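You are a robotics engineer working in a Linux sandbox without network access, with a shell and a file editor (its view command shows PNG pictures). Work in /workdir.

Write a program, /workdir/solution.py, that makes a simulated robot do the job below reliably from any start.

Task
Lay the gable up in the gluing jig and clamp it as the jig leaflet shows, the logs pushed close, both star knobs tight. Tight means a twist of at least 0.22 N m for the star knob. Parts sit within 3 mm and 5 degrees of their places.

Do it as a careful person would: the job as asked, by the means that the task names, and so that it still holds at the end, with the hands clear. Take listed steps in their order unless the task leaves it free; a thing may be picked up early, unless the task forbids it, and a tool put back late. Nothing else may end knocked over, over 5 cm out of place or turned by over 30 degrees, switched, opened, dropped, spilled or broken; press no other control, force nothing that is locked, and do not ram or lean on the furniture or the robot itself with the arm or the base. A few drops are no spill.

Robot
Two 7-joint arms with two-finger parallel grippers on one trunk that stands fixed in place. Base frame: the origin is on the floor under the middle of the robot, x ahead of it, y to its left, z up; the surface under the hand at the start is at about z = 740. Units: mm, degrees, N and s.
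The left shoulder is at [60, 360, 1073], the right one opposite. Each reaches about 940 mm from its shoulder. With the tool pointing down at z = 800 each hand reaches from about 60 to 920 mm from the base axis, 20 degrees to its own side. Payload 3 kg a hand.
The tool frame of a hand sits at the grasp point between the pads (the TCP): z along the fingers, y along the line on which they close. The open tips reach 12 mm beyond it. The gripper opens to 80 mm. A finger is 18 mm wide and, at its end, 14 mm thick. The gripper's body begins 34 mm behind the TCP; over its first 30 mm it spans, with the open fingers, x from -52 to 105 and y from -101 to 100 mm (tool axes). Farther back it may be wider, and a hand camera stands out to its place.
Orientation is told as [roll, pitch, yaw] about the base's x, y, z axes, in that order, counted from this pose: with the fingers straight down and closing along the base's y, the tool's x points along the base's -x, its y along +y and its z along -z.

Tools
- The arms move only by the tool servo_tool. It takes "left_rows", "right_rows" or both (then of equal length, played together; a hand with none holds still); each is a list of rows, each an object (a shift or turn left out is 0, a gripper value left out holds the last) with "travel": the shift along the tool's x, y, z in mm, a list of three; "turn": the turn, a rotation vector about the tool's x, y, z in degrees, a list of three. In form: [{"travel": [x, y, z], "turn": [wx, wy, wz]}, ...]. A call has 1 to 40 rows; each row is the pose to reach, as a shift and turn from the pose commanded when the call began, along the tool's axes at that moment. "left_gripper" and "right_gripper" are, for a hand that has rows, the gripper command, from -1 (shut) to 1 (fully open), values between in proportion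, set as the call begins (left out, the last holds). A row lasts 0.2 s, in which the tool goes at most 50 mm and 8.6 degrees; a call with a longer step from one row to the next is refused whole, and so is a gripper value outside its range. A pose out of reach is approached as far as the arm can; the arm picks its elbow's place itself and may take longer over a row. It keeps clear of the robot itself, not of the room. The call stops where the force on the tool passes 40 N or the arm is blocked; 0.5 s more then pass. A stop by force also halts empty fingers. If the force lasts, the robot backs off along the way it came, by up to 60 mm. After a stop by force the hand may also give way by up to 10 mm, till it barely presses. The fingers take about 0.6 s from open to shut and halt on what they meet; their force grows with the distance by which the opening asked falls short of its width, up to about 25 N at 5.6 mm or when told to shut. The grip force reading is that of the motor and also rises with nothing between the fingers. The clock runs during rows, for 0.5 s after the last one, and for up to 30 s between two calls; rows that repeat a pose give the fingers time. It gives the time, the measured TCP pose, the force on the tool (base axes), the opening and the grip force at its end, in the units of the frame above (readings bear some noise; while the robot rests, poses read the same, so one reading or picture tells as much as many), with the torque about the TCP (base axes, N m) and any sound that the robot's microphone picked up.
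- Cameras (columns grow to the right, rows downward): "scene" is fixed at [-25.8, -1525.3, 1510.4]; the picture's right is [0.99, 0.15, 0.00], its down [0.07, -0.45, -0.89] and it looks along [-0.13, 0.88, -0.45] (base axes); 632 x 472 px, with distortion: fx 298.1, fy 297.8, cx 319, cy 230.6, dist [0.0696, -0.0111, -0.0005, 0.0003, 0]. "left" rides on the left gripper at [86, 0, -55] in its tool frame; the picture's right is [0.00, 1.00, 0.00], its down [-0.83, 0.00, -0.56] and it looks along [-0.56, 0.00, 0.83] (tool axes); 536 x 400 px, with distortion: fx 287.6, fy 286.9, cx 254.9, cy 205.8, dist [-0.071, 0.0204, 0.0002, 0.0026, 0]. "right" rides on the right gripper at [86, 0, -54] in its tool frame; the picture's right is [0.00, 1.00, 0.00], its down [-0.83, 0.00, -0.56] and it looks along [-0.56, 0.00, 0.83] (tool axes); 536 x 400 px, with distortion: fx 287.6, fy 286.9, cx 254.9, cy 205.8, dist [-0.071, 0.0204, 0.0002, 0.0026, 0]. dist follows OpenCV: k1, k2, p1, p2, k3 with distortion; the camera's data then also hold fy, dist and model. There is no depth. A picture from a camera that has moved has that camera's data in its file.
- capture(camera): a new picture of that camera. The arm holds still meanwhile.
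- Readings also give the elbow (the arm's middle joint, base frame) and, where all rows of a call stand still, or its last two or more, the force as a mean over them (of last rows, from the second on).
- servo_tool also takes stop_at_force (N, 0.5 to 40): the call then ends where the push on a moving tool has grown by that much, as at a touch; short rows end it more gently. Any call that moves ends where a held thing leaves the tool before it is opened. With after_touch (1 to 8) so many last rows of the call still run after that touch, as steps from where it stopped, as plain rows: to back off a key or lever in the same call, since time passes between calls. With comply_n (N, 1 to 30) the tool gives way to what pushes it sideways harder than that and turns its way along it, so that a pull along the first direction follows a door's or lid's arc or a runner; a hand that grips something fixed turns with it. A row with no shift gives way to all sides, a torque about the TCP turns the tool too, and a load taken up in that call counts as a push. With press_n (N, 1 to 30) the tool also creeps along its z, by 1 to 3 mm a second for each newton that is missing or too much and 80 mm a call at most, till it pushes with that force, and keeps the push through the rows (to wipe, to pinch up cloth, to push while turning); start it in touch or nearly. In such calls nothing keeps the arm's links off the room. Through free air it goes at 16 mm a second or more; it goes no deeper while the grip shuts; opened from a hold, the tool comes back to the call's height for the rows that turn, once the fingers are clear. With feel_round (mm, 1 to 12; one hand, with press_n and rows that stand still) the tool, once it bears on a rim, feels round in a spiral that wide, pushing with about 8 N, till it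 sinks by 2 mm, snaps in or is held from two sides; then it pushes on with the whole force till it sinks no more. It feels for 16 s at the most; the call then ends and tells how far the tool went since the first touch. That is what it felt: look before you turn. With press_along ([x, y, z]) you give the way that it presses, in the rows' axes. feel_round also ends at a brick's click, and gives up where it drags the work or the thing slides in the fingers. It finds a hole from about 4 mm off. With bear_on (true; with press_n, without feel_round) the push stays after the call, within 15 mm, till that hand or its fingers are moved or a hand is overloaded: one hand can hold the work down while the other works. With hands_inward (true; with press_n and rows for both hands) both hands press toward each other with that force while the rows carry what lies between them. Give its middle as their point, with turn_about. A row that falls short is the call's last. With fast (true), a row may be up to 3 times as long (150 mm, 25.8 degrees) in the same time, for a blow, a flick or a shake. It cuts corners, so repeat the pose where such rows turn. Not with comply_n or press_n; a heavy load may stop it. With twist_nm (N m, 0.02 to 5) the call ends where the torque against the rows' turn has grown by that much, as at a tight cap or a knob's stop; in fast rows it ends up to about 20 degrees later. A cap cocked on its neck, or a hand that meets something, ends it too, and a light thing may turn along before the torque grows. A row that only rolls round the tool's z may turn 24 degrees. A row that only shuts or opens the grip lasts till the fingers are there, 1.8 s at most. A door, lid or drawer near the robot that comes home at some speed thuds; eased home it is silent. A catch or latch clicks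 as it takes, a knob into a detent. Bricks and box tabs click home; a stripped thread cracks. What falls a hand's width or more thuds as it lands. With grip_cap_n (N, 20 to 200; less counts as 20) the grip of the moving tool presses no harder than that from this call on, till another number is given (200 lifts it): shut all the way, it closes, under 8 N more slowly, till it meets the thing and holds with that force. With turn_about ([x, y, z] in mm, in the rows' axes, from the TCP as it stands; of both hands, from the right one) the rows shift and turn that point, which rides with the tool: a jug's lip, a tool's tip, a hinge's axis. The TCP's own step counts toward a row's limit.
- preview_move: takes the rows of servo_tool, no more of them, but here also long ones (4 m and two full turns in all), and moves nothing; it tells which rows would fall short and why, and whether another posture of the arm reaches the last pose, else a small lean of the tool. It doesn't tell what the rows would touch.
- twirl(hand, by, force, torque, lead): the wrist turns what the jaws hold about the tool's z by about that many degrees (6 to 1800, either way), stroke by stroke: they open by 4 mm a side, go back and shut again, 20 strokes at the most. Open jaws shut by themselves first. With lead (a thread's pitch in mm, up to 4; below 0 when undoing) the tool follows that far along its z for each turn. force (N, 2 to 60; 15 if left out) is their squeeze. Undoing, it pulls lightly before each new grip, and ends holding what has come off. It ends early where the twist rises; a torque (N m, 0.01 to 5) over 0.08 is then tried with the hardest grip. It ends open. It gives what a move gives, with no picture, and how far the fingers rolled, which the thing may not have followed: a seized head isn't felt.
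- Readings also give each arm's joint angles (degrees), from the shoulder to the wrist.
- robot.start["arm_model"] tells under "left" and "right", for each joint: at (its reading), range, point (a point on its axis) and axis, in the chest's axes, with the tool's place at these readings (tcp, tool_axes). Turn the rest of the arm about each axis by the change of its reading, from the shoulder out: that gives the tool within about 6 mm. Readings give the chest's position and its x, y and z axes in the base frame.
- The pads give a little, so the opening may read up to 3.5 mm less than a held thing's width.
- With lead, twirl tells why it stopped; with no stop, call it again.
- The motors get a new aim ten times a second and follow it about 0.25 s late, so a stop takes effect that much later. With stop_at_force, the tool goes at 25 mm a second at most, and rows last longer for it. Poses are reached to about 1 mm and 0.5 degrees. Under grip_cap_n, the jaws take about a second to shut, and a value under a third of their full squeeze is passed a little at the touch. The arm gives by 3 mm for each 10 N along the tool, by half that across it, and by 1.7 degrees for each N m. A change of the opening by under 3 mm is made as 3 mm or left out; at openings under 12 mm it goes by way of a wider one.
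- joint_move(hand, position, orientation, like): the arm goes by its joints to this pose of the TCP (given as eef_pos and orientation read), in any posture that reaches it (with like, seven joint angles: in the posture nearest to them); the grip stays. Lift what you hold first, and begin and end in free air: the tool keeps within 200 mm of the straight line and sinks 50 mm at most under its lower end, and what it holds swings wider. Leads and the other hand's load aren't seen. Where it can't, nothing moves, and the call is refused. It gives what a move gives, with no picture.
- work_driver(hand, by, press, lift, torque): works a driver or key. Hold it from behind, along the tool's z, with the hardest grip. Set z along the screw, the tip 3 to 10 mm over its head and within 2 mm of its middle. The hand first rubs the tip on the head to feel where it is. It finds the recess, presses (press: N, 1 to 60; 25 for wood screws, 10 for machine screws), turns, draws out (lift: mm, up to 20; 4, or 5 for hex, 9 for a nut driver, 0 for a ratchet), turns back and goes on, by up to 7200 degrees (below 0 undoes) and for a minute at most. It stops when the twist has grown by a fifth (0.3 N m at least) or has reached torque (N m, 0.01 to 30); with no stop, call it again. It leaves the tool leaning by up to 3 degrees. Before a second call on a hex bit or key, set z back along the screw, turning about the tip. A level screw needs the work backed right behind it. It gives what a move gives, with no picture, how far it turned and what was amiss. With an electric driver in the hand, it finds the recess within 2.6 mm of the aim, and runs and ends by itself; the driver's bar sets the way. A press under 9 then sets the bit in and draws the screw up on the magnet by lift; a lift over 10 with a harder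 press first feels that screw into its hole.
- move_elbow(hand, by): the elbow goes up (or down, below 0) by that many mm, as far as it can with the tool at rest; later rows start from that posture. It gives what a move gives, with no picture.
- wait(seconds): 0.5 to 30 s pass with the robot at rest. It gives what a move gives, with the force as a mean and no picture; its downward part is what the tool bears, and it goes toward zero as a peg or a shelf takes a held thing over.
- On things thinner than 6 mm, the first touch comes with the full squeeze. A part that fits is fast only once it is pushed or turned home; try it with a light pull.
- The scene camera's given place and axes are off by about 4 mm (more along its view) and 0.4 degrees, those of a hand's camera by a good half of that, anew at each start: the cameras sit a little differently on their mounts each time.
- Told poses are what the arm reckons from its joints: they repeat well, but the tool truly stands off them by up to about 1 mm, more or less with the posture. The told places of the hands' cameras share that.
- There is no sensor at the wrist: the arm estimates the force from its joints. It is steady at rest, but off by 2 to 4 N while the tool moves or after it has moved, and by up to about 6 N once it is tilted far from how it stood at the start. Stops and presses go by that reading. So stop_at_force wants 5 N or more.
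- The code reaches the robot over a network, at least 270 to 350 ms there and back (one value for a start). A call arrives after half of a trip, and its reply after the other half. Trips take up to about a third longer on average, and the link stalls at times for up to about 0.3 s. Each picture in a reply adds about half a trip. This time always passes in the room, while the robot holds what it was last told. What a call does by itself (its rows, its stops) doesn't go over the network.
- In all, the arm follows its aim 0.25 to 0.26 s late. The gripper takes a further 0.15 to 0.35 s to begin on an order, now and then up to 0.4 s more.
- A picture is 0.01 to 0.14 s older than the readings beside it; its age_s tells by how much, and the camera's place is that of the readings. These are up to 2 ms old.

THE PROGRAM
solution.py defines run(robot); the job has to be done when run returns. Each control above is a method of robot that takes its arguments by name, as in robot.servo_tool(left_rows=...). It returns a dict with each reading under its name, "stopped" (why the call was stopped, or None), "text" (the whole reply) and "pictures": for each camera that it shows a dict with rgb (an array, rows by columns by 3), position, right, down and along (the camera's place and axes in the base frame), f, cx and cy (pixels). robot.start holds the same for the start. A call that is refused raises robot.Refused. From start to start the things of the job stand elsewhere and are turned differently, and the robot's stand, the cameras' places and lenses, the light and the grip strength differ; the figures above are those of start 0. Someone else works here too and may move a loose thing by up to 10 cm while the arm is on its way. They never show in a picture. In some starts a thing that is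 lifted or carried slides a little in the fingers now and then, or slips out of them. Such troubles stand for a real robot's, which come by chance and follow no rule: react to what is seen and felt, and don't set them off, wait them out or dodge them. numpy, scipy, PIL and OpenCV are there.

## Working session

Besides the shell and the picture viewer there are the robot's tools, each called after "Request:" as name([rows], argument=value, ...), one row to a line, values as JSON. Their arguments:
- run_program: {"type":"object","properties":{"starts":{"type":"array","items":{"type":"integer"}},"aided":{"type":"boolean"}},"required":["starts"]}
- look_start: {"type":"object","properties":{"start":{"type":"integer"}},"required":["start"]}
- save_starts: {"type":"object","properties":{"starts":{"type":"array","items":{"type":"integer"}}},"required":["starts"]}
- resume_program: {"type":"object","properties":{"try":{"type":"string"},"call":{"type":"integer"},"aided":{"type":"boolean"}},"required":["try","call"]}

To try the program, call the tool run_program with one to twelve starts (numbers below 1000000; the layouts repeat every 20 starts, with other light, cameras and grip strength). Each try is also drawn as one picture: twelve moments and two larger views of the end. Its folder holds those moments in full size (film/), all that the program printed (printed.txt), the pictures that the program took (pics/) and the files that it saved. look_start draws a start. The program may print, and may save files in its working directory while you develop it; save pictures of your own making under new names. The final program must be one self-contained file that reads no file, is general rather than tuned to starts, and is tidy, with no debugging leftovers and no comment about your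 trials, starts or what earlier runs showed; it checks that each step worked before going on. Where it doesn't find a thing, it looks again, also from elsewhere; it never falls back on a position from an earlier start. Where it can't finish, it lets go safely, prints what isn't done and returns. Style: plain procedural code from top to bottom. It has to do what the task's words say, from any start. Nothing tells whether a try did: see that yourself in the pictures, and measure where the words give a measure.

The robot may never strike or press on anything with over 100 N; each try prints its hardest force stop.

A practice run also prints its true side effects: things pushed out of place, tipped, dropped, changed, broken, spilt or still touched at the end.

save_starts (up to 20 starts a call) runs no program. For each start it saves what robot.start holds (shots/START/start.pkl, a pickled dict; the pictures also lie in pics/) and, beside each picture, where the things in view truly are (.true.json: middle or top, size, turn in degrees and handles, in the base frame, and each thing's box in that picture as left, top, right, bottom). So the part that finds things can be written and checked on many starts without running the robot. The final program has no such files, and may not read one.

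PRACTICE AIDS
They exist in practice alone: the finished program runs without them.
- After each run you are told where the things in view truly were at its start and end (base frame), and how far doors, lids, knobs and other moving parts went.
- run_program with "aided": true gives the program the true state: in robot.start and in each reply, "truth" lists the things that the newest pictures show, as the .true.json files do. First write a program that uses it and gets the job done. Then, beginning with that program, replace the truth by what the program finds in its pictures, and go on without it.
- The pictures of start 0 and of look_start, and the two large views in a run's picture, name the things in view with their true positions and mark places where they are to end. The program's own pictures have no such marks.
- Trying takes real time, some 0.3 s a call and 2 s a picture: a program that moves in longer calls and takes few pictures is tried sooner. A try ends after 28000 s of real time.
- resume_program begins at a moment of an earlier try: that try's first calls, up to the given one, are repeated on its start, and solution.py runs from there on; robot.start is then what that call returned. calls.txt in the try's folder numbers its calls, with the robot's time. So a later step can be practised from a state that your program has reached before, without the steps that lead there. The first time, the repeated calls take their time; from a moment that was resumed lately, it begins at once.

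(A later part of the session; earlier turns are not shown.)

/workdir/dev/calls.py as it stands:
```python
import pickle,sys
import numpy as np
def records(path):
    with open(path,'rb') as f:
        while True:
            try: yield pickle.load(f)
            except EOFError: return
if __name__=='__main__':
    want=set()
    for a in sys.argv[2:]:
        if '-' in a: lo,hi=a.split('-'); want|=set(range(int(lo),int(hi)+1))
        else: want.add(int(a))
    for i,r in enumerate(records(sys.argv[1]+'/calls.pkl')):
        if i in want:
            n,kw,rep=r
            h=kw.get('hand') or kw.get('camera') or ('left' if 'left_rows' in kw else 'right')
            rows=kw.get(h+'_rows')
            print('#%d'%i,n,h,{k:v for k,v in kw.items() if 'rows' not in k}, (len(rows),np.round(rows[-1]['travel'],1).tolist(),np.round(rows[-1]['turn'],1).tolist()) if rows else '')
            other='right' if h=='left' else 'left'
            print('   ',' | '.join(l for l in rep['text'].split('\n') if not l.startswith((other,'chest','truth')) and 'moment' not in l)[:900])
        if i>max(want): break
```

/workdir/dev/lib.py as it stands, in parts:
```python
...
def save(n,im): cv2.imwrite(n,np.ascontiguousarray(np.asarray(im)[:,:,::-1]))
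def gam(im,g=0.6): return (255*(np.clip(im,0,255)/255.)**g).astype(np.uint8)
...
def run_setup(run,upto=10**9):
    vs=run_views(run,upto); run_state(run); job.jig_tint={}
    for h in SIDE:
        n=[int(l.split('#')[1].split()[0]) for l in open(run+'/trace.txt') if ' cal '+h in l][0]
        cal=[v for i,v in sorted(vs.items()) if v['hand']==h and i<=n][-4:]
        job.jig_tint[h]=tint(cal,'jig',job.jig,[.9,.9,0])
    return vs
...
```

Request:
run_program(starts=[230,231,232,233,234,235,236,237,238,239,240,241], aided=true)

```text
start 230: the program ran to its end; ended at 866 s after 250 calls; force stops 0; side effects: none; picture: runs/027_start230/film.png
truly, at the start (base frame, mm): eaves mitered log middle [625.0, 321.0, 756.0], turned -90.0 degrees; lower mitered log middle [453.0, 321.0, 756.0], turned -117.0 degrees; upper mitered log middle [683.0, 248.0, 756.0], turned 79.0 degrees; peak mitered log middle [560.0, 329.0, 756.0], turned -90.0 degrees; heel spacer middle [499.0, -373.0, 756.0], turned -130.0 degrees; clamping bar middle [463.0, -252.0, 755.0], turned -90.0 degrees; thick washer middle [622.0, -191.0, 758.0], turned -91.0 degrees; heel spacer middle [694.0, -434.0, 753.0], turned 43.0 degrees; clamping bar middle [556.0, -328.0, 755.0], turned -89.0 degrees; thick washer middle [621.0, -261.0, 758.0], turned -91.0 degrees; star knob middle [731.0, -218.0, 759.0], turned -177.0 degrees; star knob middle [565.0, -206.0, 759.0], turned -8.0 degrees; gable stock board middle [600.0, 325.0, 744.0], turned -90.0 degrees; clamp board middle [601.0, -280.0, 751.0], turned -91.0 degrees; gluing jig middle [620.0, 20.0, 771.0], turned -90.0 degrees; jig leaflet middle [873.0, 49.0, 873.0], turned -90.0 degrees
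truly, at the end (base frame, mm): eaves mitered log middle [559.0, 20.0, 768.0], turned -90.0 degrees; lower mitered log middle [579.0, 20.0, 768.0], turned -90.0 degrees; upper mitered log middle [598.0, 20.0, 768.0], turned -90.0 degrees; peak mitered log middle [618.0, 19.0, 768.0], turned -90.0 degrees; clamping bar middle [627.0, 54.0, 781.0], turned 0.0 degrees; thick washer middle [654.0, -16.0, 789.0], turned -76.0 degrees; clamping bar middle [627.0, -16.0, 781.0], turned 0.0 degrees; star knob middle [653.0, -16.0, 801.0], turned 164.0 degrees; star knob middle [653.0, 54.0, 801.0], turned -32.0 degrees
truly, parts that move: gift box left lid wing turns from 90 (shut) to 0 (open) degrees: 0 at the start, 0 to 0 on the way, 0 at the end; gift box lid turns from 90 (shut) to 0 (open) degrees: 0 at the start, 0 to 0 on the way, 0 at the end
The gable is laid up and clamped.

start 231: the program ran to its end; ended at 869 s after 246 calls; force stops 0; side effects: none; picture: runs/027_start231/film.png
truly, at the start (base frame, mm): eaves mitered log middle [575.0, 271.0, 756.0], turned -90.0 degrees; lower mitered log middle [446.0, 381.0, 756.0], turned -70.0 degrees; upper mitered log middle [640.0, 263.0, 756.0], turned -90.0 degrees; peak mitered log middle [401.0, 199.0, 756.0], turned 166.0 degrees; heel spacer middle [625.0, -436.0, 756.0], turned -58.0 degrees; clamping bar middle [384.0, -328.0, 746.0], turned 93.0 degrees; thick washer middle [570.0, -245.0, 758.0], turned -90.0 degrees; heel spacer middle [545.0, -477.0, 756.0], turned 150.0 degrees; clamping bar middle [500.0, -315.0, 755.0], turned -90.0 degrees; thick washer middle [570.0, -315.0, 758.0], turned -90.0 degrees; star knob middle [643.0, -372.0, 759.0], turned -177.0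 degrees; star knob middle [447.0, -340.0, 759.0], turned -99.0 degrees; gable stock board middle [550.0, 275.0, 744.0], turned -90.0 degrees; clamp board middle [550.0, -335.0, 751.0], turned -90.0 degrees; jig leaflet middle [818.0, 15.0, 873.0], turned -89.0 degrees; gluing jig middle [570.0, -30.0, 771.0], turned -90.0 degrees
truly, at the end (base frame, mm): eaves mitered log middle [510.0, -30.0, 768.0], turned -90.0 degrees; lower mitered log middle [530.0, -30.0, 768.0], turned -90.0 degrees; upper mitered log middle [549.0, -30.0, 768.0], turned -90.0 degrees; peak mitered log middle [569.0, -30.0, 768.0], turned -90.0 degrees; clamping bar middle [578.0, -65.0, 781.0], turned 0.0 degrees; thick washer middle [604.0, -65.0, 789.0], turned -75.0 degrees; clamping bar middle [577.0, 6.0, 781.0], turned 0.0 degrees; star knob middle [604.0, 5.0, 801.0], turned 174.0 degrees; star knob middle [604.0, -65.0, 801.0], turned -119.0 degrees
truly, parts that move: gift box left lid wing turns from 90 (shut) to 0 (open) degrees: 0 at the start, 0 to 0 on the way, 0 at the end; gift box lid turns from 90 (shut) to 0 (open) degrees: 0 at the start, 0 to 0 on the way, 0 at the end
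The gable is laid up and clamped.

start 232: the program ran to its end; ended at 1007 s after 297 calls; force stops 0; side effects: none; picture: runs/027_start232/film.png
truly, at the start (base frame, mm): eaves mitered log middle [631.0, 354.0, 756.0], turned -98.0 degrees; lower mitered log middle [490.0, 398.0, 756.0], turned -92.0 degrees; upper mitered log middle [684.0, 366.0, 756.0], turned -92.0 degrees; peak mitered log middle [726.0, 285.0, 756.0], turned 89.0 degrees; heel spacer middle [494.0, -302.0, 756.0], turned -166.0 degrees; clamping bar middle [492.0, -172.0, 755.0], turned -86.0 degrees; thick washer middle [620.0, -145.0, 758.0], turned -90.0 degrees; heel spacer middle [719.0, -185.0, 756.0], turned -106.0 degrees; clamping bar middle [435.0, -294.0, 746.0], turned -88.0 degrees; thick washer middle [620.0, -215.0, 758.0], turned -90.0 degrees; star knob middle [745.0, -344.0, 759.0], turned 33.0 degrees; star knob middle [632.0, -392.0, 751.0], turned -90.0 degrees; clamp board middle [600.0, -235.0, 751.0], turned -90.0 degrees; gable stock board middle [595.0, 382.0, 744.0], turned -92.0 degrees; bed leaflet middle [889.0, -350.0, 873.0], turned -90.0 degrees; gluing jig middle [620.0, 70.0, 771.0], turned -90.0 degrees
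truly, at the end (base frame, mm): eaves mitered log middle [559.0, 69.0, 768.0], turned -90.0 degrees; lower mitered log middle [579.0, 69.0, 768.0], turned -90.0 degrees; upper mitered log middle [598.0, 69.0, 768.0], turned -90.0 degrees; peak mitered log middle [618.0, 69.0, 768.0], turned -90.0 degrees; heel spacer middle [695.0, 104.0, 768.0], turned -155.0 degrees; clamping bar middle [627.0, 104.0, 781.0], turned 0.0 degrees; thick washer middle [653.0, 34.0, 789.0], turned -75.0 degrees; heel spacer middle [695.0, 34.0, 768.0], turned -93.0 degrees; clamping bar middle [627.0, 34.0, 781.0], turned 0.0 degrees; star knob middle [653.0, 104.0, 801.0], turned 37.0 degrees; star knob middle [653.0, 34.0, 801.0], turned -63.0 degrees
truly, parts that move: gift box left lid wing turns from 90 (shut) to 0 (open) degrees: 0 at the start, 0 to 0 on the way, 0 at the end
Setback: the peak log slipped out of the fingers
Setback: the upper log slipped out of the fingers
Setback: the eaves log slipped out of the fingers
The gable is laid up and clamped.

start 233: the program ran to its end; ended at 907 s after 256 calls; force stops 0; side effects: none; picture: runs/027_start233/film.png
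truly, at the start (base frame, mm): eaves mitered log middle [525.0, 271.0, 756.0], turned -90.0 degrees; lower mitered log middle [420.0, 358.0, 756.0], turned -91.0 degrees; upper mitered log middle [590.0, 263.0, 756.0], turned -90.0 degrees; peak mitered log middle [342.0, 232.0, 755.0], turned -114.0 degrees; heel spacer middle [567.0, -304.0, 756.0], turned -168.0 degrees; clamping bar middle [351.0, -265.0, 755.0], turned 60.0 degrees; thick washer middle [521.0, -247.0, 758.0], turned -90.0 degrees; heel spacer middle [624.0, -314.0, 756.0], turned 175.0 degrees; clamping bar middle [441.0, -287.0, 755.0], turned 83.0 degrees; thick washer middle [521.0, -317.0, 758.0], turned -90.0 degrees; star knob middle [648.0, -447.0, 759.0], turned -63.0 degrees; star knob middle [573.0, -415.0, 759.0], turned 38.0 degrees; gable stock board middle [500.0, 275.0, 744.0], turned -90.0 degrees; clamp board middle [501.0, -337.0, 751.0], turned -90.0 degrees; gluing jig middle [520.0, -30.0, 771.0], turned -90.0 degrees; bed leaflet middle [789.0, -450.0, 873.0], turned -90.0 degrees
truly, at the end (base frame, mm): eaves mitered log middle [458.0, -29.0, 768.0], turned -90.0 degrees; lower mitered log middle [478.0, -29.0, 768.0], turned -90.0 degrees; upper mitered log middle [497.0, -29.0, 768.0], turned -90.0 degrees; peak mitered log middle [517.0, -30.0, 768.0], turned -90.0 degrees; heel spacer middle [594.0, 5.0, 768.0], turned -138.0 degrees; clamping bar middle [526.0, -65.0, 781.0], turned 0.0 degrees; thick washer middle [553.0, -65.0, 789.0], turned -75.0 degrees; heel spacer middle [594.0, -65.0, 768.0], turned -155.0 degrees; clamping bar middle [526.0, 5.0, 781.0], turned 0.0 degrees; star knob middle [552.0, -64.0, 801.0], turned -62.0 degrees; star knob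 middle [552.0, 6.0, 801.0], turned 38.0 degrees
The gable is laid up and clamped.

start 234: the program ran to its end; ended at 966 s after 280 calls; force stops 0; side effects: none; picture: runs/027_start234/film.png
truly, at the start (base frame, mm): eaves mitered log middle [500.0, 418.0, 756.0], turned 93.0 degrees; lower mitered log middle [377.0, 393.0, 756.0], turned -76.0 degrees; upper mitered log middle [451.0, 352.0, 756.0], turned -96.0 degrees; peak mitered log middle [673.0, 449.0, 751.0], turned 70.0 degrees; clamping bar middle [406.0, -170.0, 755.0], turned -90.0 degrees; thick washer middle [536.0, -100.0, 758.0], turned -90.0 degrees; heel spacer middle [602.0, -298.0, 756.0], turned -142.0 degrees; clamping bar middle [490.0, -255.0, 755.0], turned 86.0 degrees; thick washer middle [536.0, -170.0, 758.0], turned -90.0 degrees; star knob middle [587.0, -151.0, 759.0], turned -126.0 degrees; star knob middle [472.0, -125.0, 759.0], turned -23.0 degrees; clamp board middle [516.0, -190.0, 751.0], turned -90.0 degrees; gluing jig middle [520.0, 120.0, 771.0], turned -90.0 degrees; gable stock board middle [500.0, 425.0, 744.0], turned -90.0 degrees; jig leaflet middle [785.0, 170.0, 873.0], turned -90.0 degrees; bed leaflet middle [789.0, -300.0, 873.0], turned -90.0 degrees
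truly, at the end (base frame, mm): eaves mitered log middle [459.0, 120.0, 768.0], turned -90.0 degrees; lower mitered log middle [479.0, 119.0, 768.0], turned -90.0 degrees; upper mitered log middle [498.0, 119.0, 768.0], turned -90.0 degrees; peak mitered log middle [518.0, 119.0, 768.0], turned -90.0 degrees; heel spacer middle [595.0, 84.0, 768.0], turned 0.0 degrees; clamping bar middle [527.0, 83.0, 781.0], turned 0.0 degrees; thick washer middle [553.0, 83.0, 789.0], turned -75.0 degrees; heel spacer middle [595.0, 153.0, 768.0], turned -96.0 degrees; clamping bar middle [528.0, 153.0, 781.0], turned 1.0 degrees; star knob middle [553.0, 154.0, 801.0], turned -136.0 degrees; star knob middle [553.0, 84.0, 801.0], turned -25.0 degrees
Setback: the peak log had to be drawn clear first
Setback: the eaves log is no longer where it was
The gable is laid up and clamped.

start 235: the program ran to its end; ended at 934 s after 269 calls; force stops 0; side effects: none; picture: runs/027_start235/film.png
truly, at the start (base frame, mm): eaves mitered log middle [475.0, 221.0, 756.0], turned -90.0 degrees; lower mitered log middle [309.0, 194.0, 756.0], turned 84.0 degrees; upper mitered log middle [540.0, 213.0, 756.0], turned -90.0 degrees; peak mitered log middle [396.0, 276.0, 756.0], turned -37.0 degrees; heel spacer middle [589.0, -411.0, 756.0], turned 78.0 degrees; clamping bar middle [352.0, -389.0, 755.0], turned 92.0 degrees; heel spacer middle [538.0, -410.0, 756.0], turned -39.0 degrees; clamping bar middle [393.0, -369.0, 755.0], turned -87.0 degrees; star knob middle [474.0, -422.0, 759.0], turned 176.0 degrees; star knob middle [589.0, -467.0, 759.0], turned 158.0 degrees; gable stock board middle [450.0, 225.0, 744.0], turned -90.0 degrees; doll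 blanket middle [744.0, 375.0, 761.0], its own corners [[713.0, 375.0, 741.0], [721.0, 277.0, 742.0], [759.0, 308.0, 753.0], [848.0, 493.0, 750.0]], 29% lying open; jig leaflet middle [729.0, -47.0, 873.0], turned -91.0 degrees; bed leaflet middle [739.0, -500.0, 873.0], turned -90.0 degrees; clamp board middle [444.0, -386.0, 751.0], turned -87.0 degrees; gluing jig middle [470.0, -80.0, 771.0], turned -90.0 degrees
truly, at the end (base frame, mm): eaves mitered log middle [410.0, -81.0, 768.0], turned -90.0 degrees; lower mitered log middle [429.0, -80.0, 768.0], turned -90.0 degrees; upper mitered log middle [449.0, -80.0, 768.0], turned -90.0 degrees; peak mitered log middle [468.0, -81.0, 768.0], turned -90.0 degrees; clamping bar middle [477.0, -116.0, 781.0], turned 0.0 degrees; thick washer middle [503.0, -116.0, 789.0], turned -73.0 degrees; clamping bar middle [477.0, -46.0, 781.0], turned 0.0 degrees; star knob middle [504.0, -46.0, 801.0], turned -178.0 degrees; star knob middle [503.0, -116.0, 801.0], turned 160.0 degrees
Setback: the right arm did not get there
The gable is laid up and clamped.

start 236: the program ran to its end; ended at 995 s after 292 calls; force stops 0; side effects: none; picture: runs/027_start236/film.png
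truly, at the start (base frame, mm): eaves mitered log middle [625.0, 271.0, 756.0], turned -90.0 degrees; lower mitered log middle [495.0, 287.0, 756.0], turned -90.0 degrees; upper mitered log middle [690.0, 263.0, 756.0], turned -90.0 degrees; peak mitered log middle [417.0, 277.0, 750.0], turned -108.0 degrees; heel spacer middle [640.0, -401.0, 756.0], turned 98.0 degrees; clamping bar middle [486.0, -281.0, 755.0], turned 92.0 degrees; thick washer middle [626.0, -253.0, 758.0], turned -92.0 degrees; heel spacer middle [689.0, -473.0, 756.0], turned -118.0 degrees; clamping bar middle [552.0, -439.0, 755.0], turned 107.0 degrees; thick washer middle [624.0, -323.0, 758.0], turned -92.0 degrees; star knob middle [691.0, -269.0, 759.0], turned -116.0 degrees; star knob middle [742.0, -413.0, 759.0], turned 40.0 degrees; gable stock board middle [600.0, 275.0, 744.0], turned -90.0 degrees; clamp board middle [603.0, -342.0, 751.0], turned -92.0 degrees; gluing jig middle [620.0, -30.0, 771.0], turned -90.0 degrees; jig leaflet middle [885.0, 20.0, 873.0], turned -90.0 degrees
truly, at the end (base frame, mm): eaves mitered log middle [559.0, -32.0, 768.0], turned -91.0 degrees; lower mitered log middle [578.0, -32.0, 768.0], turned -91.0 degrees; upper mitered log middle [598.0, -32.0, 768.0], turned -91.0 degrees; peak mitered log middle [617.0, -32.0, 768.0], turned 89.0 degrees; clamping bar middle [627.0, 2.0, 781.0], turned 0.0 degrees; thick washer middle [652.0, -68.0, 789.0], turned -78.0 degrees; clamping bar middle [626.0, -68.0, 781.0], turned 0.0 degrees; star knob middle [653.0, 2.0, 801.0], turned -117.0 degrees
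Setback: the right arm did not get there
The gable is laid up and clamped.

start 237: the program ran to its end; ended at 960 s after 270 calls; force stops 0; side effects: none; picture: runs/027_start237/film.png
truly, at the start (base frame, mm): eaves mitered log middle [677.0, 273.0, 756.0], turned -94.0 degrees; lower mitered log middle [509.0, 326.0, 756.0], turned -87.0 degrees; upper mitered log middle [741.0, 261.0, 756.0], turned -94.0 degrees; peak mitered log middle [595.0, 355.0, 756.0], turned -120.0 degrees; heel spacer middle [494.0, -392.0, 753.0], turned -179.0 degrees; clamping bar middle [523.0, -277.0, 755.0], turned 117.0 degrees; thick washer middle [671.0, -251.0, 758.0], turned -90.0 degrees; heel spacer middle [735.0, -440.0, 756.0], turned -42.0 degrees; clamping bar middle [602.0, -321.0, 755.0], turned -90.0 degrees; thick washer middle [672.0, -321.0, 758.0], turned -90.0 degrees; star knob middle [680.0, -386.0, 759.0], turned -103.0 degrees; star knob middle [783.0, -336.0, 759.0], turned -26.0 degrees; clamp board middle [652.0, -341.0, 751.0], turned -90.0 degrees; gluing jig middle [670.0, -30.0, 771.0], turned -90.0 degrees; gable stock board middle [652.0, 279.0, 744.0], turned -94.0 degrees
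truly, at the end (base frame, mm): eaves mitered log middle [609.0, -29.0, 768.0], turned -90.0 degrees; lower mitered log middle [629.0, -29.0, 768.0], turned -90.0 degrees; upper mitered log middle [648.0, -29.0, 768.0], turned -90.0 degrees; peak mitered log middle [668.0, -30.0, 768.0], turned -90.0 degrees; thick washer middle [703.0, -65.0, 789.0], turned -75.0 degrees; clamping bar middle [677.0, 5.0, 781.0], turned 0.0 degrees
Setback: the spacer is no longer where it was
The gable is laid up and clamped.

start 238: the program ran to its end; ended at 925 s after 268 calls; force stops 0; side effects: none; picture: runs/027_start238/film.png
truly, at the start (base frame, mm): eaves mitered log middle [617.0, 323.0, 756.0], turned -91.0 degrees; lower mitered log middle [481.0, 381.0, 756.0], turned 83.0 degrees; upper mitered log middle [670.0, 278.0, 756.0], turned 95.0 degrees; peak mitered log middle [532.0, 372.0, 756.0], turned 92.0 degrees; heel spacer middle [521.0, -377.0, 756.0], turned 129.0 degrees; clamping bar middle [490.0, -265.0, 755.0], turned -90.0 degrees; thick washer middle [620.0, -195.0, 758.0], turned -90.0 degrees; heel spacer middle [626.0, -439.0, 752.0], turned 84.0 degrees; clamping bar middle [550.0, -265.0, 755.0], turned -90.0 degrees; thick washer middle [620.0, -265.0, 758.0], turned -90.0 degrees; star knob middle [671.0, -380.0, 759.0], turned -76.0 degrees; star knob middle [668.0, -270.0, 759.0], turned 4.0 degrees; clamp board middle [600.0, -285.0, 751.0], turned -90.0 degrees; gluing jig middle [620.0, 20.0, 771.0], turned -90.0 degrees; gable stock board middle [592.0, 327.0, 744.0], turned -91.0 degrees; bed leaflet middle [889.0, -400.0, 873.0], turned -90.0 degrees
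truly, at the end (base frame, mm): eaves mitered log middle [559.0, 20.0, 768.0], turned -90.0 degrees; lower mitered log middle [579.0, 20.0, 768.0], turned -90.0 degrees; upper mitered log middle [598.0, 20.0, 768.0], turned -90.0 degrees; peak mitered log middle [618.0, 20.0, 768.0], turned -90.0 degrees; clamping bar middle [627.0, 53.0, 781.0], turned 1.0 degrees; thick washer middle [653.0, -15.0, 789.0], turned -75.0 degrees; clamping bar middle [627.0, -15.0, 781.0], turned 0.0 degrees
Setback: the peak log slipped out of the fingers
The gable is laid up and clamped.

start 239: the program ran to its end; ended at 978 s after 277 calls; force stops 0; side effects: none; picture: runs/027_start239/film.png
truly, at the start (base frame, mm): eaves mitered log middle [525.0, 321.0, 756.0], turned -90.0 degrees; lower mitered log middle [353.0, 288.0, 756.0], turned -90.0 degrees; upper mitered log middle [564.0, 303.0, 756.0], turned 85.0 degrees; peak mitered log middle [645.0, 380.0, 756.0], turned 123.0 degrees; clamping bar middle [512.0, -391.0, 755.0], turned 77.0 degrees; thick washer middle [520.0, -195.0, 758.0], turned -90.0 degrees; heel spacer middle [657.0, -286.0, 753.0], turned 90.0 degrees; clamping bar middle [450.0, -265.0, 755.0], turned -90.0 degrees; thick washer middle [520.0, -265.0, 758.0], turned -90.0 degrees; star knob middle [629.0, -234.0, 759.0], turned -38.0 degrees; star knob middle [327.0, -335.0, 750.0], turned 128.0 degrees; gable stock board middle [500.0, 325.0, 744.0], turned -90.0 degrees; clamp board middle [500.0, -285.0, 751.0], turned -90.0 degrees; gluing jig middle [520.0, 20.0, 771.0], turned -90.0 degrees; bed leaflet middle [789.0, -400.0, 873.0], turned -90.0 degrees; jig leaflet middle [772.0, 78.0, 873.0], turned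 -92.0 degrees
truly, at the end (base frame, mm): eaves mitered log middle [457.0, 19.0, 768.0], turned -90.0 degrees; lower mitered log middle [477.0, 19.0, 768.0], turned -90.0 degrees; upper mitered log middle [496.0, 19.0, 768.0], turned -90.0 degrees; peak mitered log middle [516.0, 19.0, 768.0], turned -90.0 degrees; heel spacer middle [593.0, 53.0, 768.0], turned 171.0 degrees; clamping bar middle [526.0, 54.0, 781.0], turned 0.0 degrees; thick washer middle [552.0, -17.0, 789.0], turned -75.0 degrees; heel spacer middle [593.0, -17.0, 768.0], turned 57.0 degrees; clamping bar middle [526.0, -17.0, 781.0], turned 0.0 degrees; thick washer middle [551.0, 53.0, 789.0], turned -61.0 degrees; star knob middle [551.0, 54.0, 801.0], turned -31.0 degrees; star knob middle [551.0, -16.0, 801.0], turned 118.0 degrees
truly, parts that move: gift box left side turns from 90 (shut) to 0 (open) degrees: 0 at the start, 0 to 0 on the way, 0 at the end; gift box left back ear turns from 90 (shut) to 0 (open) degrees: 0 at the start, 0 to 0 on the way, 0 at the end
The gable is laid up and clamped.

start 240: the program ran to its end; ended at 1055 s after 309 calls; force stops 0; side effects: none; picture: runs/027_start240/film.png
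truly, at the start (base frame, mm): eaves mitered log middle [625.0, 321.0, 756.0], turned -90.0 degrees; lower mitered log middle [462.0, 302.0, 756.0], turned -70.0 degrees; upper mitered log middle [690.0, 313.0, 756.0], turned -90.0 degrees; peak mitered log middle [560.0, 403.0, 756.0], turned -118.0 degrees; heel spacer middle [523.0, -412.0, 756.0], turned -54.0 degrees; clamping bar middle [439.0, -377.0, 751.0], turned 92.0 degrees; thick washer middle [610.0, -201.0, 758.0], turned -88.0 degrees; heel spacer middle [436.0, -265.0, 753.0], turned 2.0 degrees; clamping bar middle [530.0, -264.0, 755.0], turned 91.0 degrees; thick washer middle [613.0, -271.0, 758.0], turned -88.0 degrees; star knob middle [758.0, -268.0, 753.0], turned 166.0 degrees; star knob middle [673.0, -415.0, 759.0], turned 39.0 degrees; gable stock board middle [600.0, 325.0, 744.0], turned -90.0 degrees; clamp board middle [594.0, -292.0, 751.0], turned -88.0 degrees; gluing jig middle [620.0, 20.0, 771.0], turned -90.0 degrees
truly, at the end (base frame, mm): eaves mitered log middle [559.0, 17.0, 768.0], turned -91.0 degrees; lower mitered log middle [578.0, 17.0, 768.0], turned -91.0 degrees; upper mitered log middle [598.0, 17.0, 768.0], turned -91.0 degrees; peak mitered log middle [617.0, 16.0, 768.0], turned -91.0 degrees; heel spacer middle [695.0, 50.0, 768.0], turned -13.0 degrees; thick washer middle [651.0, -19.0, 789.0], turned -75.0 degrees; heel spacer middle [694.0, -20.0, 768.0], turned -31.0 degrees; clamping bar middle [627.0, 51.0, 781.0], turned -1.0 degrees; star knob middle [652.0, -19.0, 801.0], turned 122.0 degrees
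Setback: the right arm did not get there
The gable is laid up and clamped.

start 241: the program ran to its end; ended at 902 s after 258 calls; force stops 0; side effects: none; picture: runs/027_start241/film.png
truly, at the start (base frame, mm): eaves mitered log middle [625.0, 271.0, 756.0], turned -90.0 degrees; lower mitered log middle [495.0, 287.0, 756.0], turned -90.0 degrees; upper mitered log middle [677.0, 238.0, 756.0], turned 95.0 degrees; peak mitered log middle [553.0, 385.0, 756.0], turned -103.0 degrees; heel spacer middle [726.0, -426.0, 756.0], turned 158.0 degrees; clamping bar middle [480.0, -421.0, 755.0], turned 89.0 degrees; thick washer middle [620.0, -245.0, 758.0], turned -90.0 degrees; heel spacer middle [724.0, -472.0, 756.0], turned -155.0 degrees; clamping bar middle [550.0, -315.0, 755.0], turned -90.0 degrees; thick washer middle [620.0, -315.0, 758.0], turned -90.0 degrees; star knob middle [527.0, -474.0, 759.0], turned -92.0 degrees; star knob middle [762.0, -373.0, 751.0], turned -83.0 degrees; gable stock board middle [600.0, 275.0, 744.0], turned -90.0 degrees; gluing jig middle [620.0, -30.0, 771.0], turned -90.0 degrees; clamp board middle [600.0, -335.0, 751.0], turned -90.0 degrees; doll blanket middle [894.0, 425.0, 761.0], its own corners [[863.0, 425.0, 741.0], [871.0, 327.0, 742.0], [909.0, 358.0, 753.0], [998.0, 543.0, 750.0]], 29% lying open
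truly, at the end (base frame, mm): eaves mitered log middle [558.0, -31.0, 768.0], turned -91.0 degrees; lower mitered log middle [577.0, -30.0, 768.0], turned -91.0 degrees; upper mitered log middle [597.0, -30.0, 768.0], turned -91.0 degrees; peak mitered log middle [616.0, -31.0, 768.0], turned -91.0 degrees; clamping bar middle [626.0, 4.0, 781.0], turned 0.0 degrees; thick washer middle [651.0, -66.0, 789.0], turned -76.0 degrees; clamping bar middle [626.0, -66.0, 781.0], turned 0.0 degrees; star knob middle [652.0, 4.0, 801.0], turned -77.0 degrees; star knob middle [652.0, -66.0, 801.0], turned -92.0 degrees
Setback: the upper log is no longer where it was
The gable is laid up and clamped.
```

```bash
cd /workdir && cat /tmp/reg1.out; for r in runs/027_*; do echo == $r; grep -E "PUSHED|MISHAP|ASIDE|SHORT|UNWOUND|DRAG|TIGHTENED|thread False" $r/trace.txt | cut -c1-230; done; grep -h "peak" runs/027_start236/trace.txt | cut -c1-250 | head -20
```

```text
85 sets, found 413, 1134 s
MISS 1 FALSE 2 BAD 1 
== runs/027_start230
== runs/027_start231
== runs/027_start232
  88 #38 MISHAP in take the peak log slipped out of the fingers
 178 #73 MISHAP in take the upper log slipped out of the fingers
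 295 #128 MISHAP in put the eaves log slipped out of the fingers
== runs/027_start233
== runs/027_start234
  80 #36 DRAG peak log left [672.5, 451.9, 773.6, 0.0, 0.0, 70.4] [0.0, 30.0, 0.0]
  95 #40 MISHAP in take the peak log had to be drawn clear first
 247 #109 MISHAP in take the eaves log is no longer where it was
== runs/027_start235
 190 #80    SHORT ['right hand out of reach, approached as far as the arm can: row 2 (row 2: joint 3, 7 at its end (1 is at the shoulder); short by 4.0 mm and 2.0 degrees)']
 191 #80 MISHAP in take the right arm did not get there
 203 #84 UNWOUND [-21.5, -8.1, -28.7, 122.3, -4.3, 65.1, -28.0]
== runs/027_start236
 126 #54 ASIDE [('peak log', [468.3, -28.4, 747.2, 0.1, -0.0, -89.7], np.float64(0.78))]
 465 #196 MISHAP in put the right arm did not get there
 473 #200 UNWOUND [-21.9, -8.5, -28.4, 122.8, -4.2, 64.5, -28.3]
== runs/027_start237
 300 #123 MISHAP in take the spacer is no longer where it was
== runs/027_start238
  92 #38 MISHAP in take the peak log slipped out of the fingers
== runs/027_start239
 368 #156 ASIDE [('spacer', [370.3, 15.8, 748.0, 0.0, 0.0, 2.6], np.float64(0.76))]
== runs/027_start240
 339 #145    SHORT ['right hand out of reach, approached as far as the arm can: row 10 (row 10: the arm is stretched; short by 2.0 mm and 4.0 degrees)']
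 343 #145 MISHAP in put the right arm did not get there
 350 #148 UNWOUND [-7.6, -9.8, -41.8, 122.5, -7.0, 65.0, -25.9]
 367 #156 ASIDE [('spacer', [458.9, 16.7, 747.7, -0.0, 0.1, 0.5], np.float64(0.93))]
 844 #289 ASIDE [('knob', [449.4, 11.9, 752.1, -0.0, 0.0, -13.6], np.float64(0.64))]
== runs/027_start241
 127 #53 MISHAP in take the upper log is no longer where it was
  71 #32   loose eaves [626,271,757,0,0,-90] 0.73 | lower [496,287,757,0,0,-90] 0.90 | upper [691,263,758,0,0,-90] 0.68 | peak [418,277,750,91,0,72] 0.69
  82 #36 closer peak log [418.3, 277.2, 750.2, 88.4, -0.2, 71.8] 0.59 [([417.0, 277.0, 750.0], -108.0, 90)]
  82 #36 grasp peak log left [413.3, 263.0, 758.2, -1.6, -0.2, 71.8] open 28.0 cost 16.24 
  88 #38      fit peak log 1 0.81 moved [-0.5, -0.9, 1.6]
  88 #38 grasp peak log left [413.3, 263.0, 758.5, -1.3, -0.1, 71.8] open 28.0 cost 16.23 
  96 #42 TOOK peak log [-15.1, 0.0, 8.2, -90.0, 0.0, -180.0] w 13.9
 126 #54   loose peak [468,-28,747,0,0,-90] 0.78
 126 #54 ASIDE [('peak log', [468.3, -28.4, 747.2, 0.1, -0.0, -89.7], np.float64(0.78))]
 138 #57      fit peak log 1 0.67 moved [-1.3, 1.2, -0.8]
 138 #57 grasp peak log right [467.7, -28.0, 756.9, -0.2, 0.2, 90.2] open 33.5 cost 1.86 
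 147 #61 TOOK peak log [-0.1, 0.0, 7.4, 180.0, 0.1, 0.0] w 18.7
 149 #63      fit peak log 1 0.6 moved [-0.4, 1.5, -2.4]
 149 #63      fit peak log 18 0.6 moved [-0.4, -7.2, -2.4]
 172 #74      fit peak log 1 0.64 moved [-0.4, 0.8, -0.1]
 172 #74      fit peak log 8 0.64 moved [-0.4, 0.8, -0.1]
 172 #74 CHECK peak log [-0.4, 0.8, -0.0] 0.47 0.64
 172 #74      fit peak log 1 0.64 moved [-0.4, 0.8, -0.1]
 172 #74      fit peak log 8 0.64 moved [-0.4, 0.8, -0.1]
 172 #74 CHECK peak log [-0.4, 0.8, -0.0] 0.47 0.64
```

View /workdir/runs/027_start236/film.png

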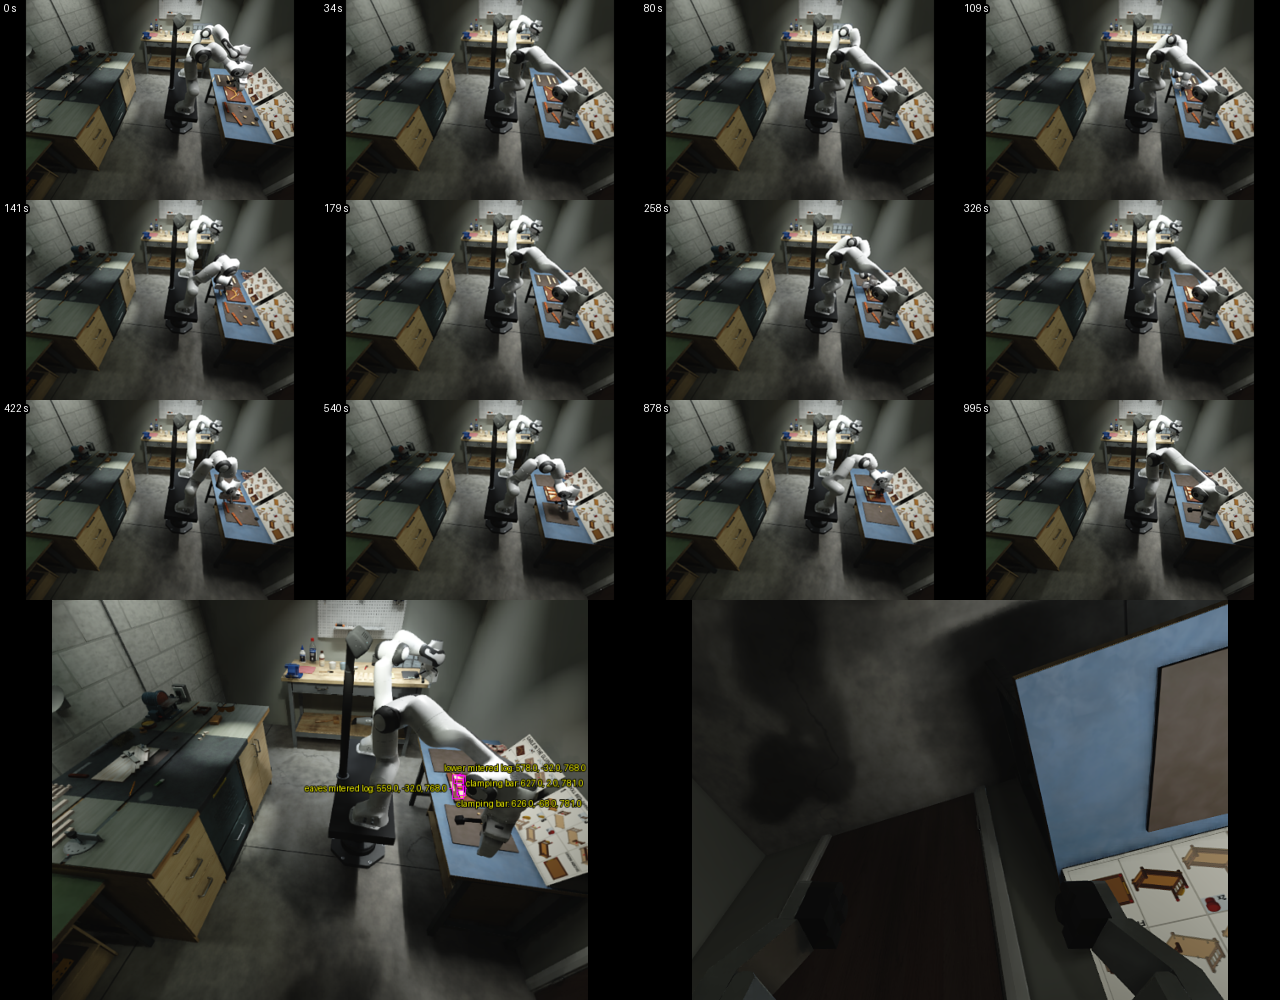

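```bash
cd /workdir && export OMP_NUM_THREADS=1 OPENBLAS_NUM_THREADS=1 && cat > /tmp/t.py <<'EOF'
exec(open('dev/lib.py').read())
vs=run_setup('runs/027_start236',140)
last=None
for n,v in vs.items():
    for t in v['truth'] or []:
        if 'peak' in t['name']:
            k={a:b for a,b in t.items() if a not in('box',)}
            if k!=last: print(n,k)
            last=k
ns=sorted(vs); print(ns)
ims=[cv2.resize(gam(vs[n]['image'],0.8),None,fx=1.3,fy=1.3)[::-1,::-1] for n in (34,36,57,ns[-1])]
save('/tmp/a.png',np.vstack([np.hstack(ims[:2]),np.hstack(ims[2:])]))
EOF
python /tmp/t.py; grep -E "MISS|FALSE|BAD" dev/r_new2.txt | cut -c1-250; grep -E "MISS|FALSE|BAD" dev/r_all.txt dev/r_new.txt| grep -E " ?(008|009|010|015)_" | cut -c1-250 | head
```

```text
3 {'name': 'peak mitered log', 'centre': [417.0, 277.0, 750.0], 'size': [109.0, 20.0, 14.0], 'yaw': -108.0, 'tilt': 90, 'foot_top_z': [740.0, 759.0]}
52 {'name': 'peak mitered log', 'centre': [467.0, -28.0, 747.0], 'size': [109.0, 20.0, 14.0], 'yaw': 90.0, 'tilt': 180, 'foot_top_z': [740.0, 754.0]}
63 {'name': 'peak mitered log', 'centre': [597.0, -31.0, 836.0], 'size': [109.0, 20.0, 14.0], 'yaw': 90.0, 'tilt': 180, 'foot_top_z': [829.0, 844.0]}
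74 {'name': 'peak mitered log', 'centre': [619.0, -30.0, 768.0], 'size': [109.0, 20.0, 14.0], 'yaw': 90.0, 'tilt': 180, 'foot_top_z': [761.0, 775.0]}
[3, 5, 7, 9, 11, 13, 16, 18, 20, 22, 24, 26, 28, 30, 32, 34, 36, 38, 52, 54, 57, 63, 74, 77, 79, 81, 83, 85, 91, 102, 104, 110, 121, 123, 129, 140]
009:116_443 y536 8s 3 FALSE peak log [-126,343,775,83,-4,93] 0.35
009:116_1366 y582 10s 0 MISS upper log [69,292,756] T0 n2
010:134_28 y323 17s 4 BAD peak log 0.44 e4.2 T27/28 Y0 n2
010:136_63 y320 9s 3 FALSE peak log [-128,322,770,87,0,90] 0.37
```

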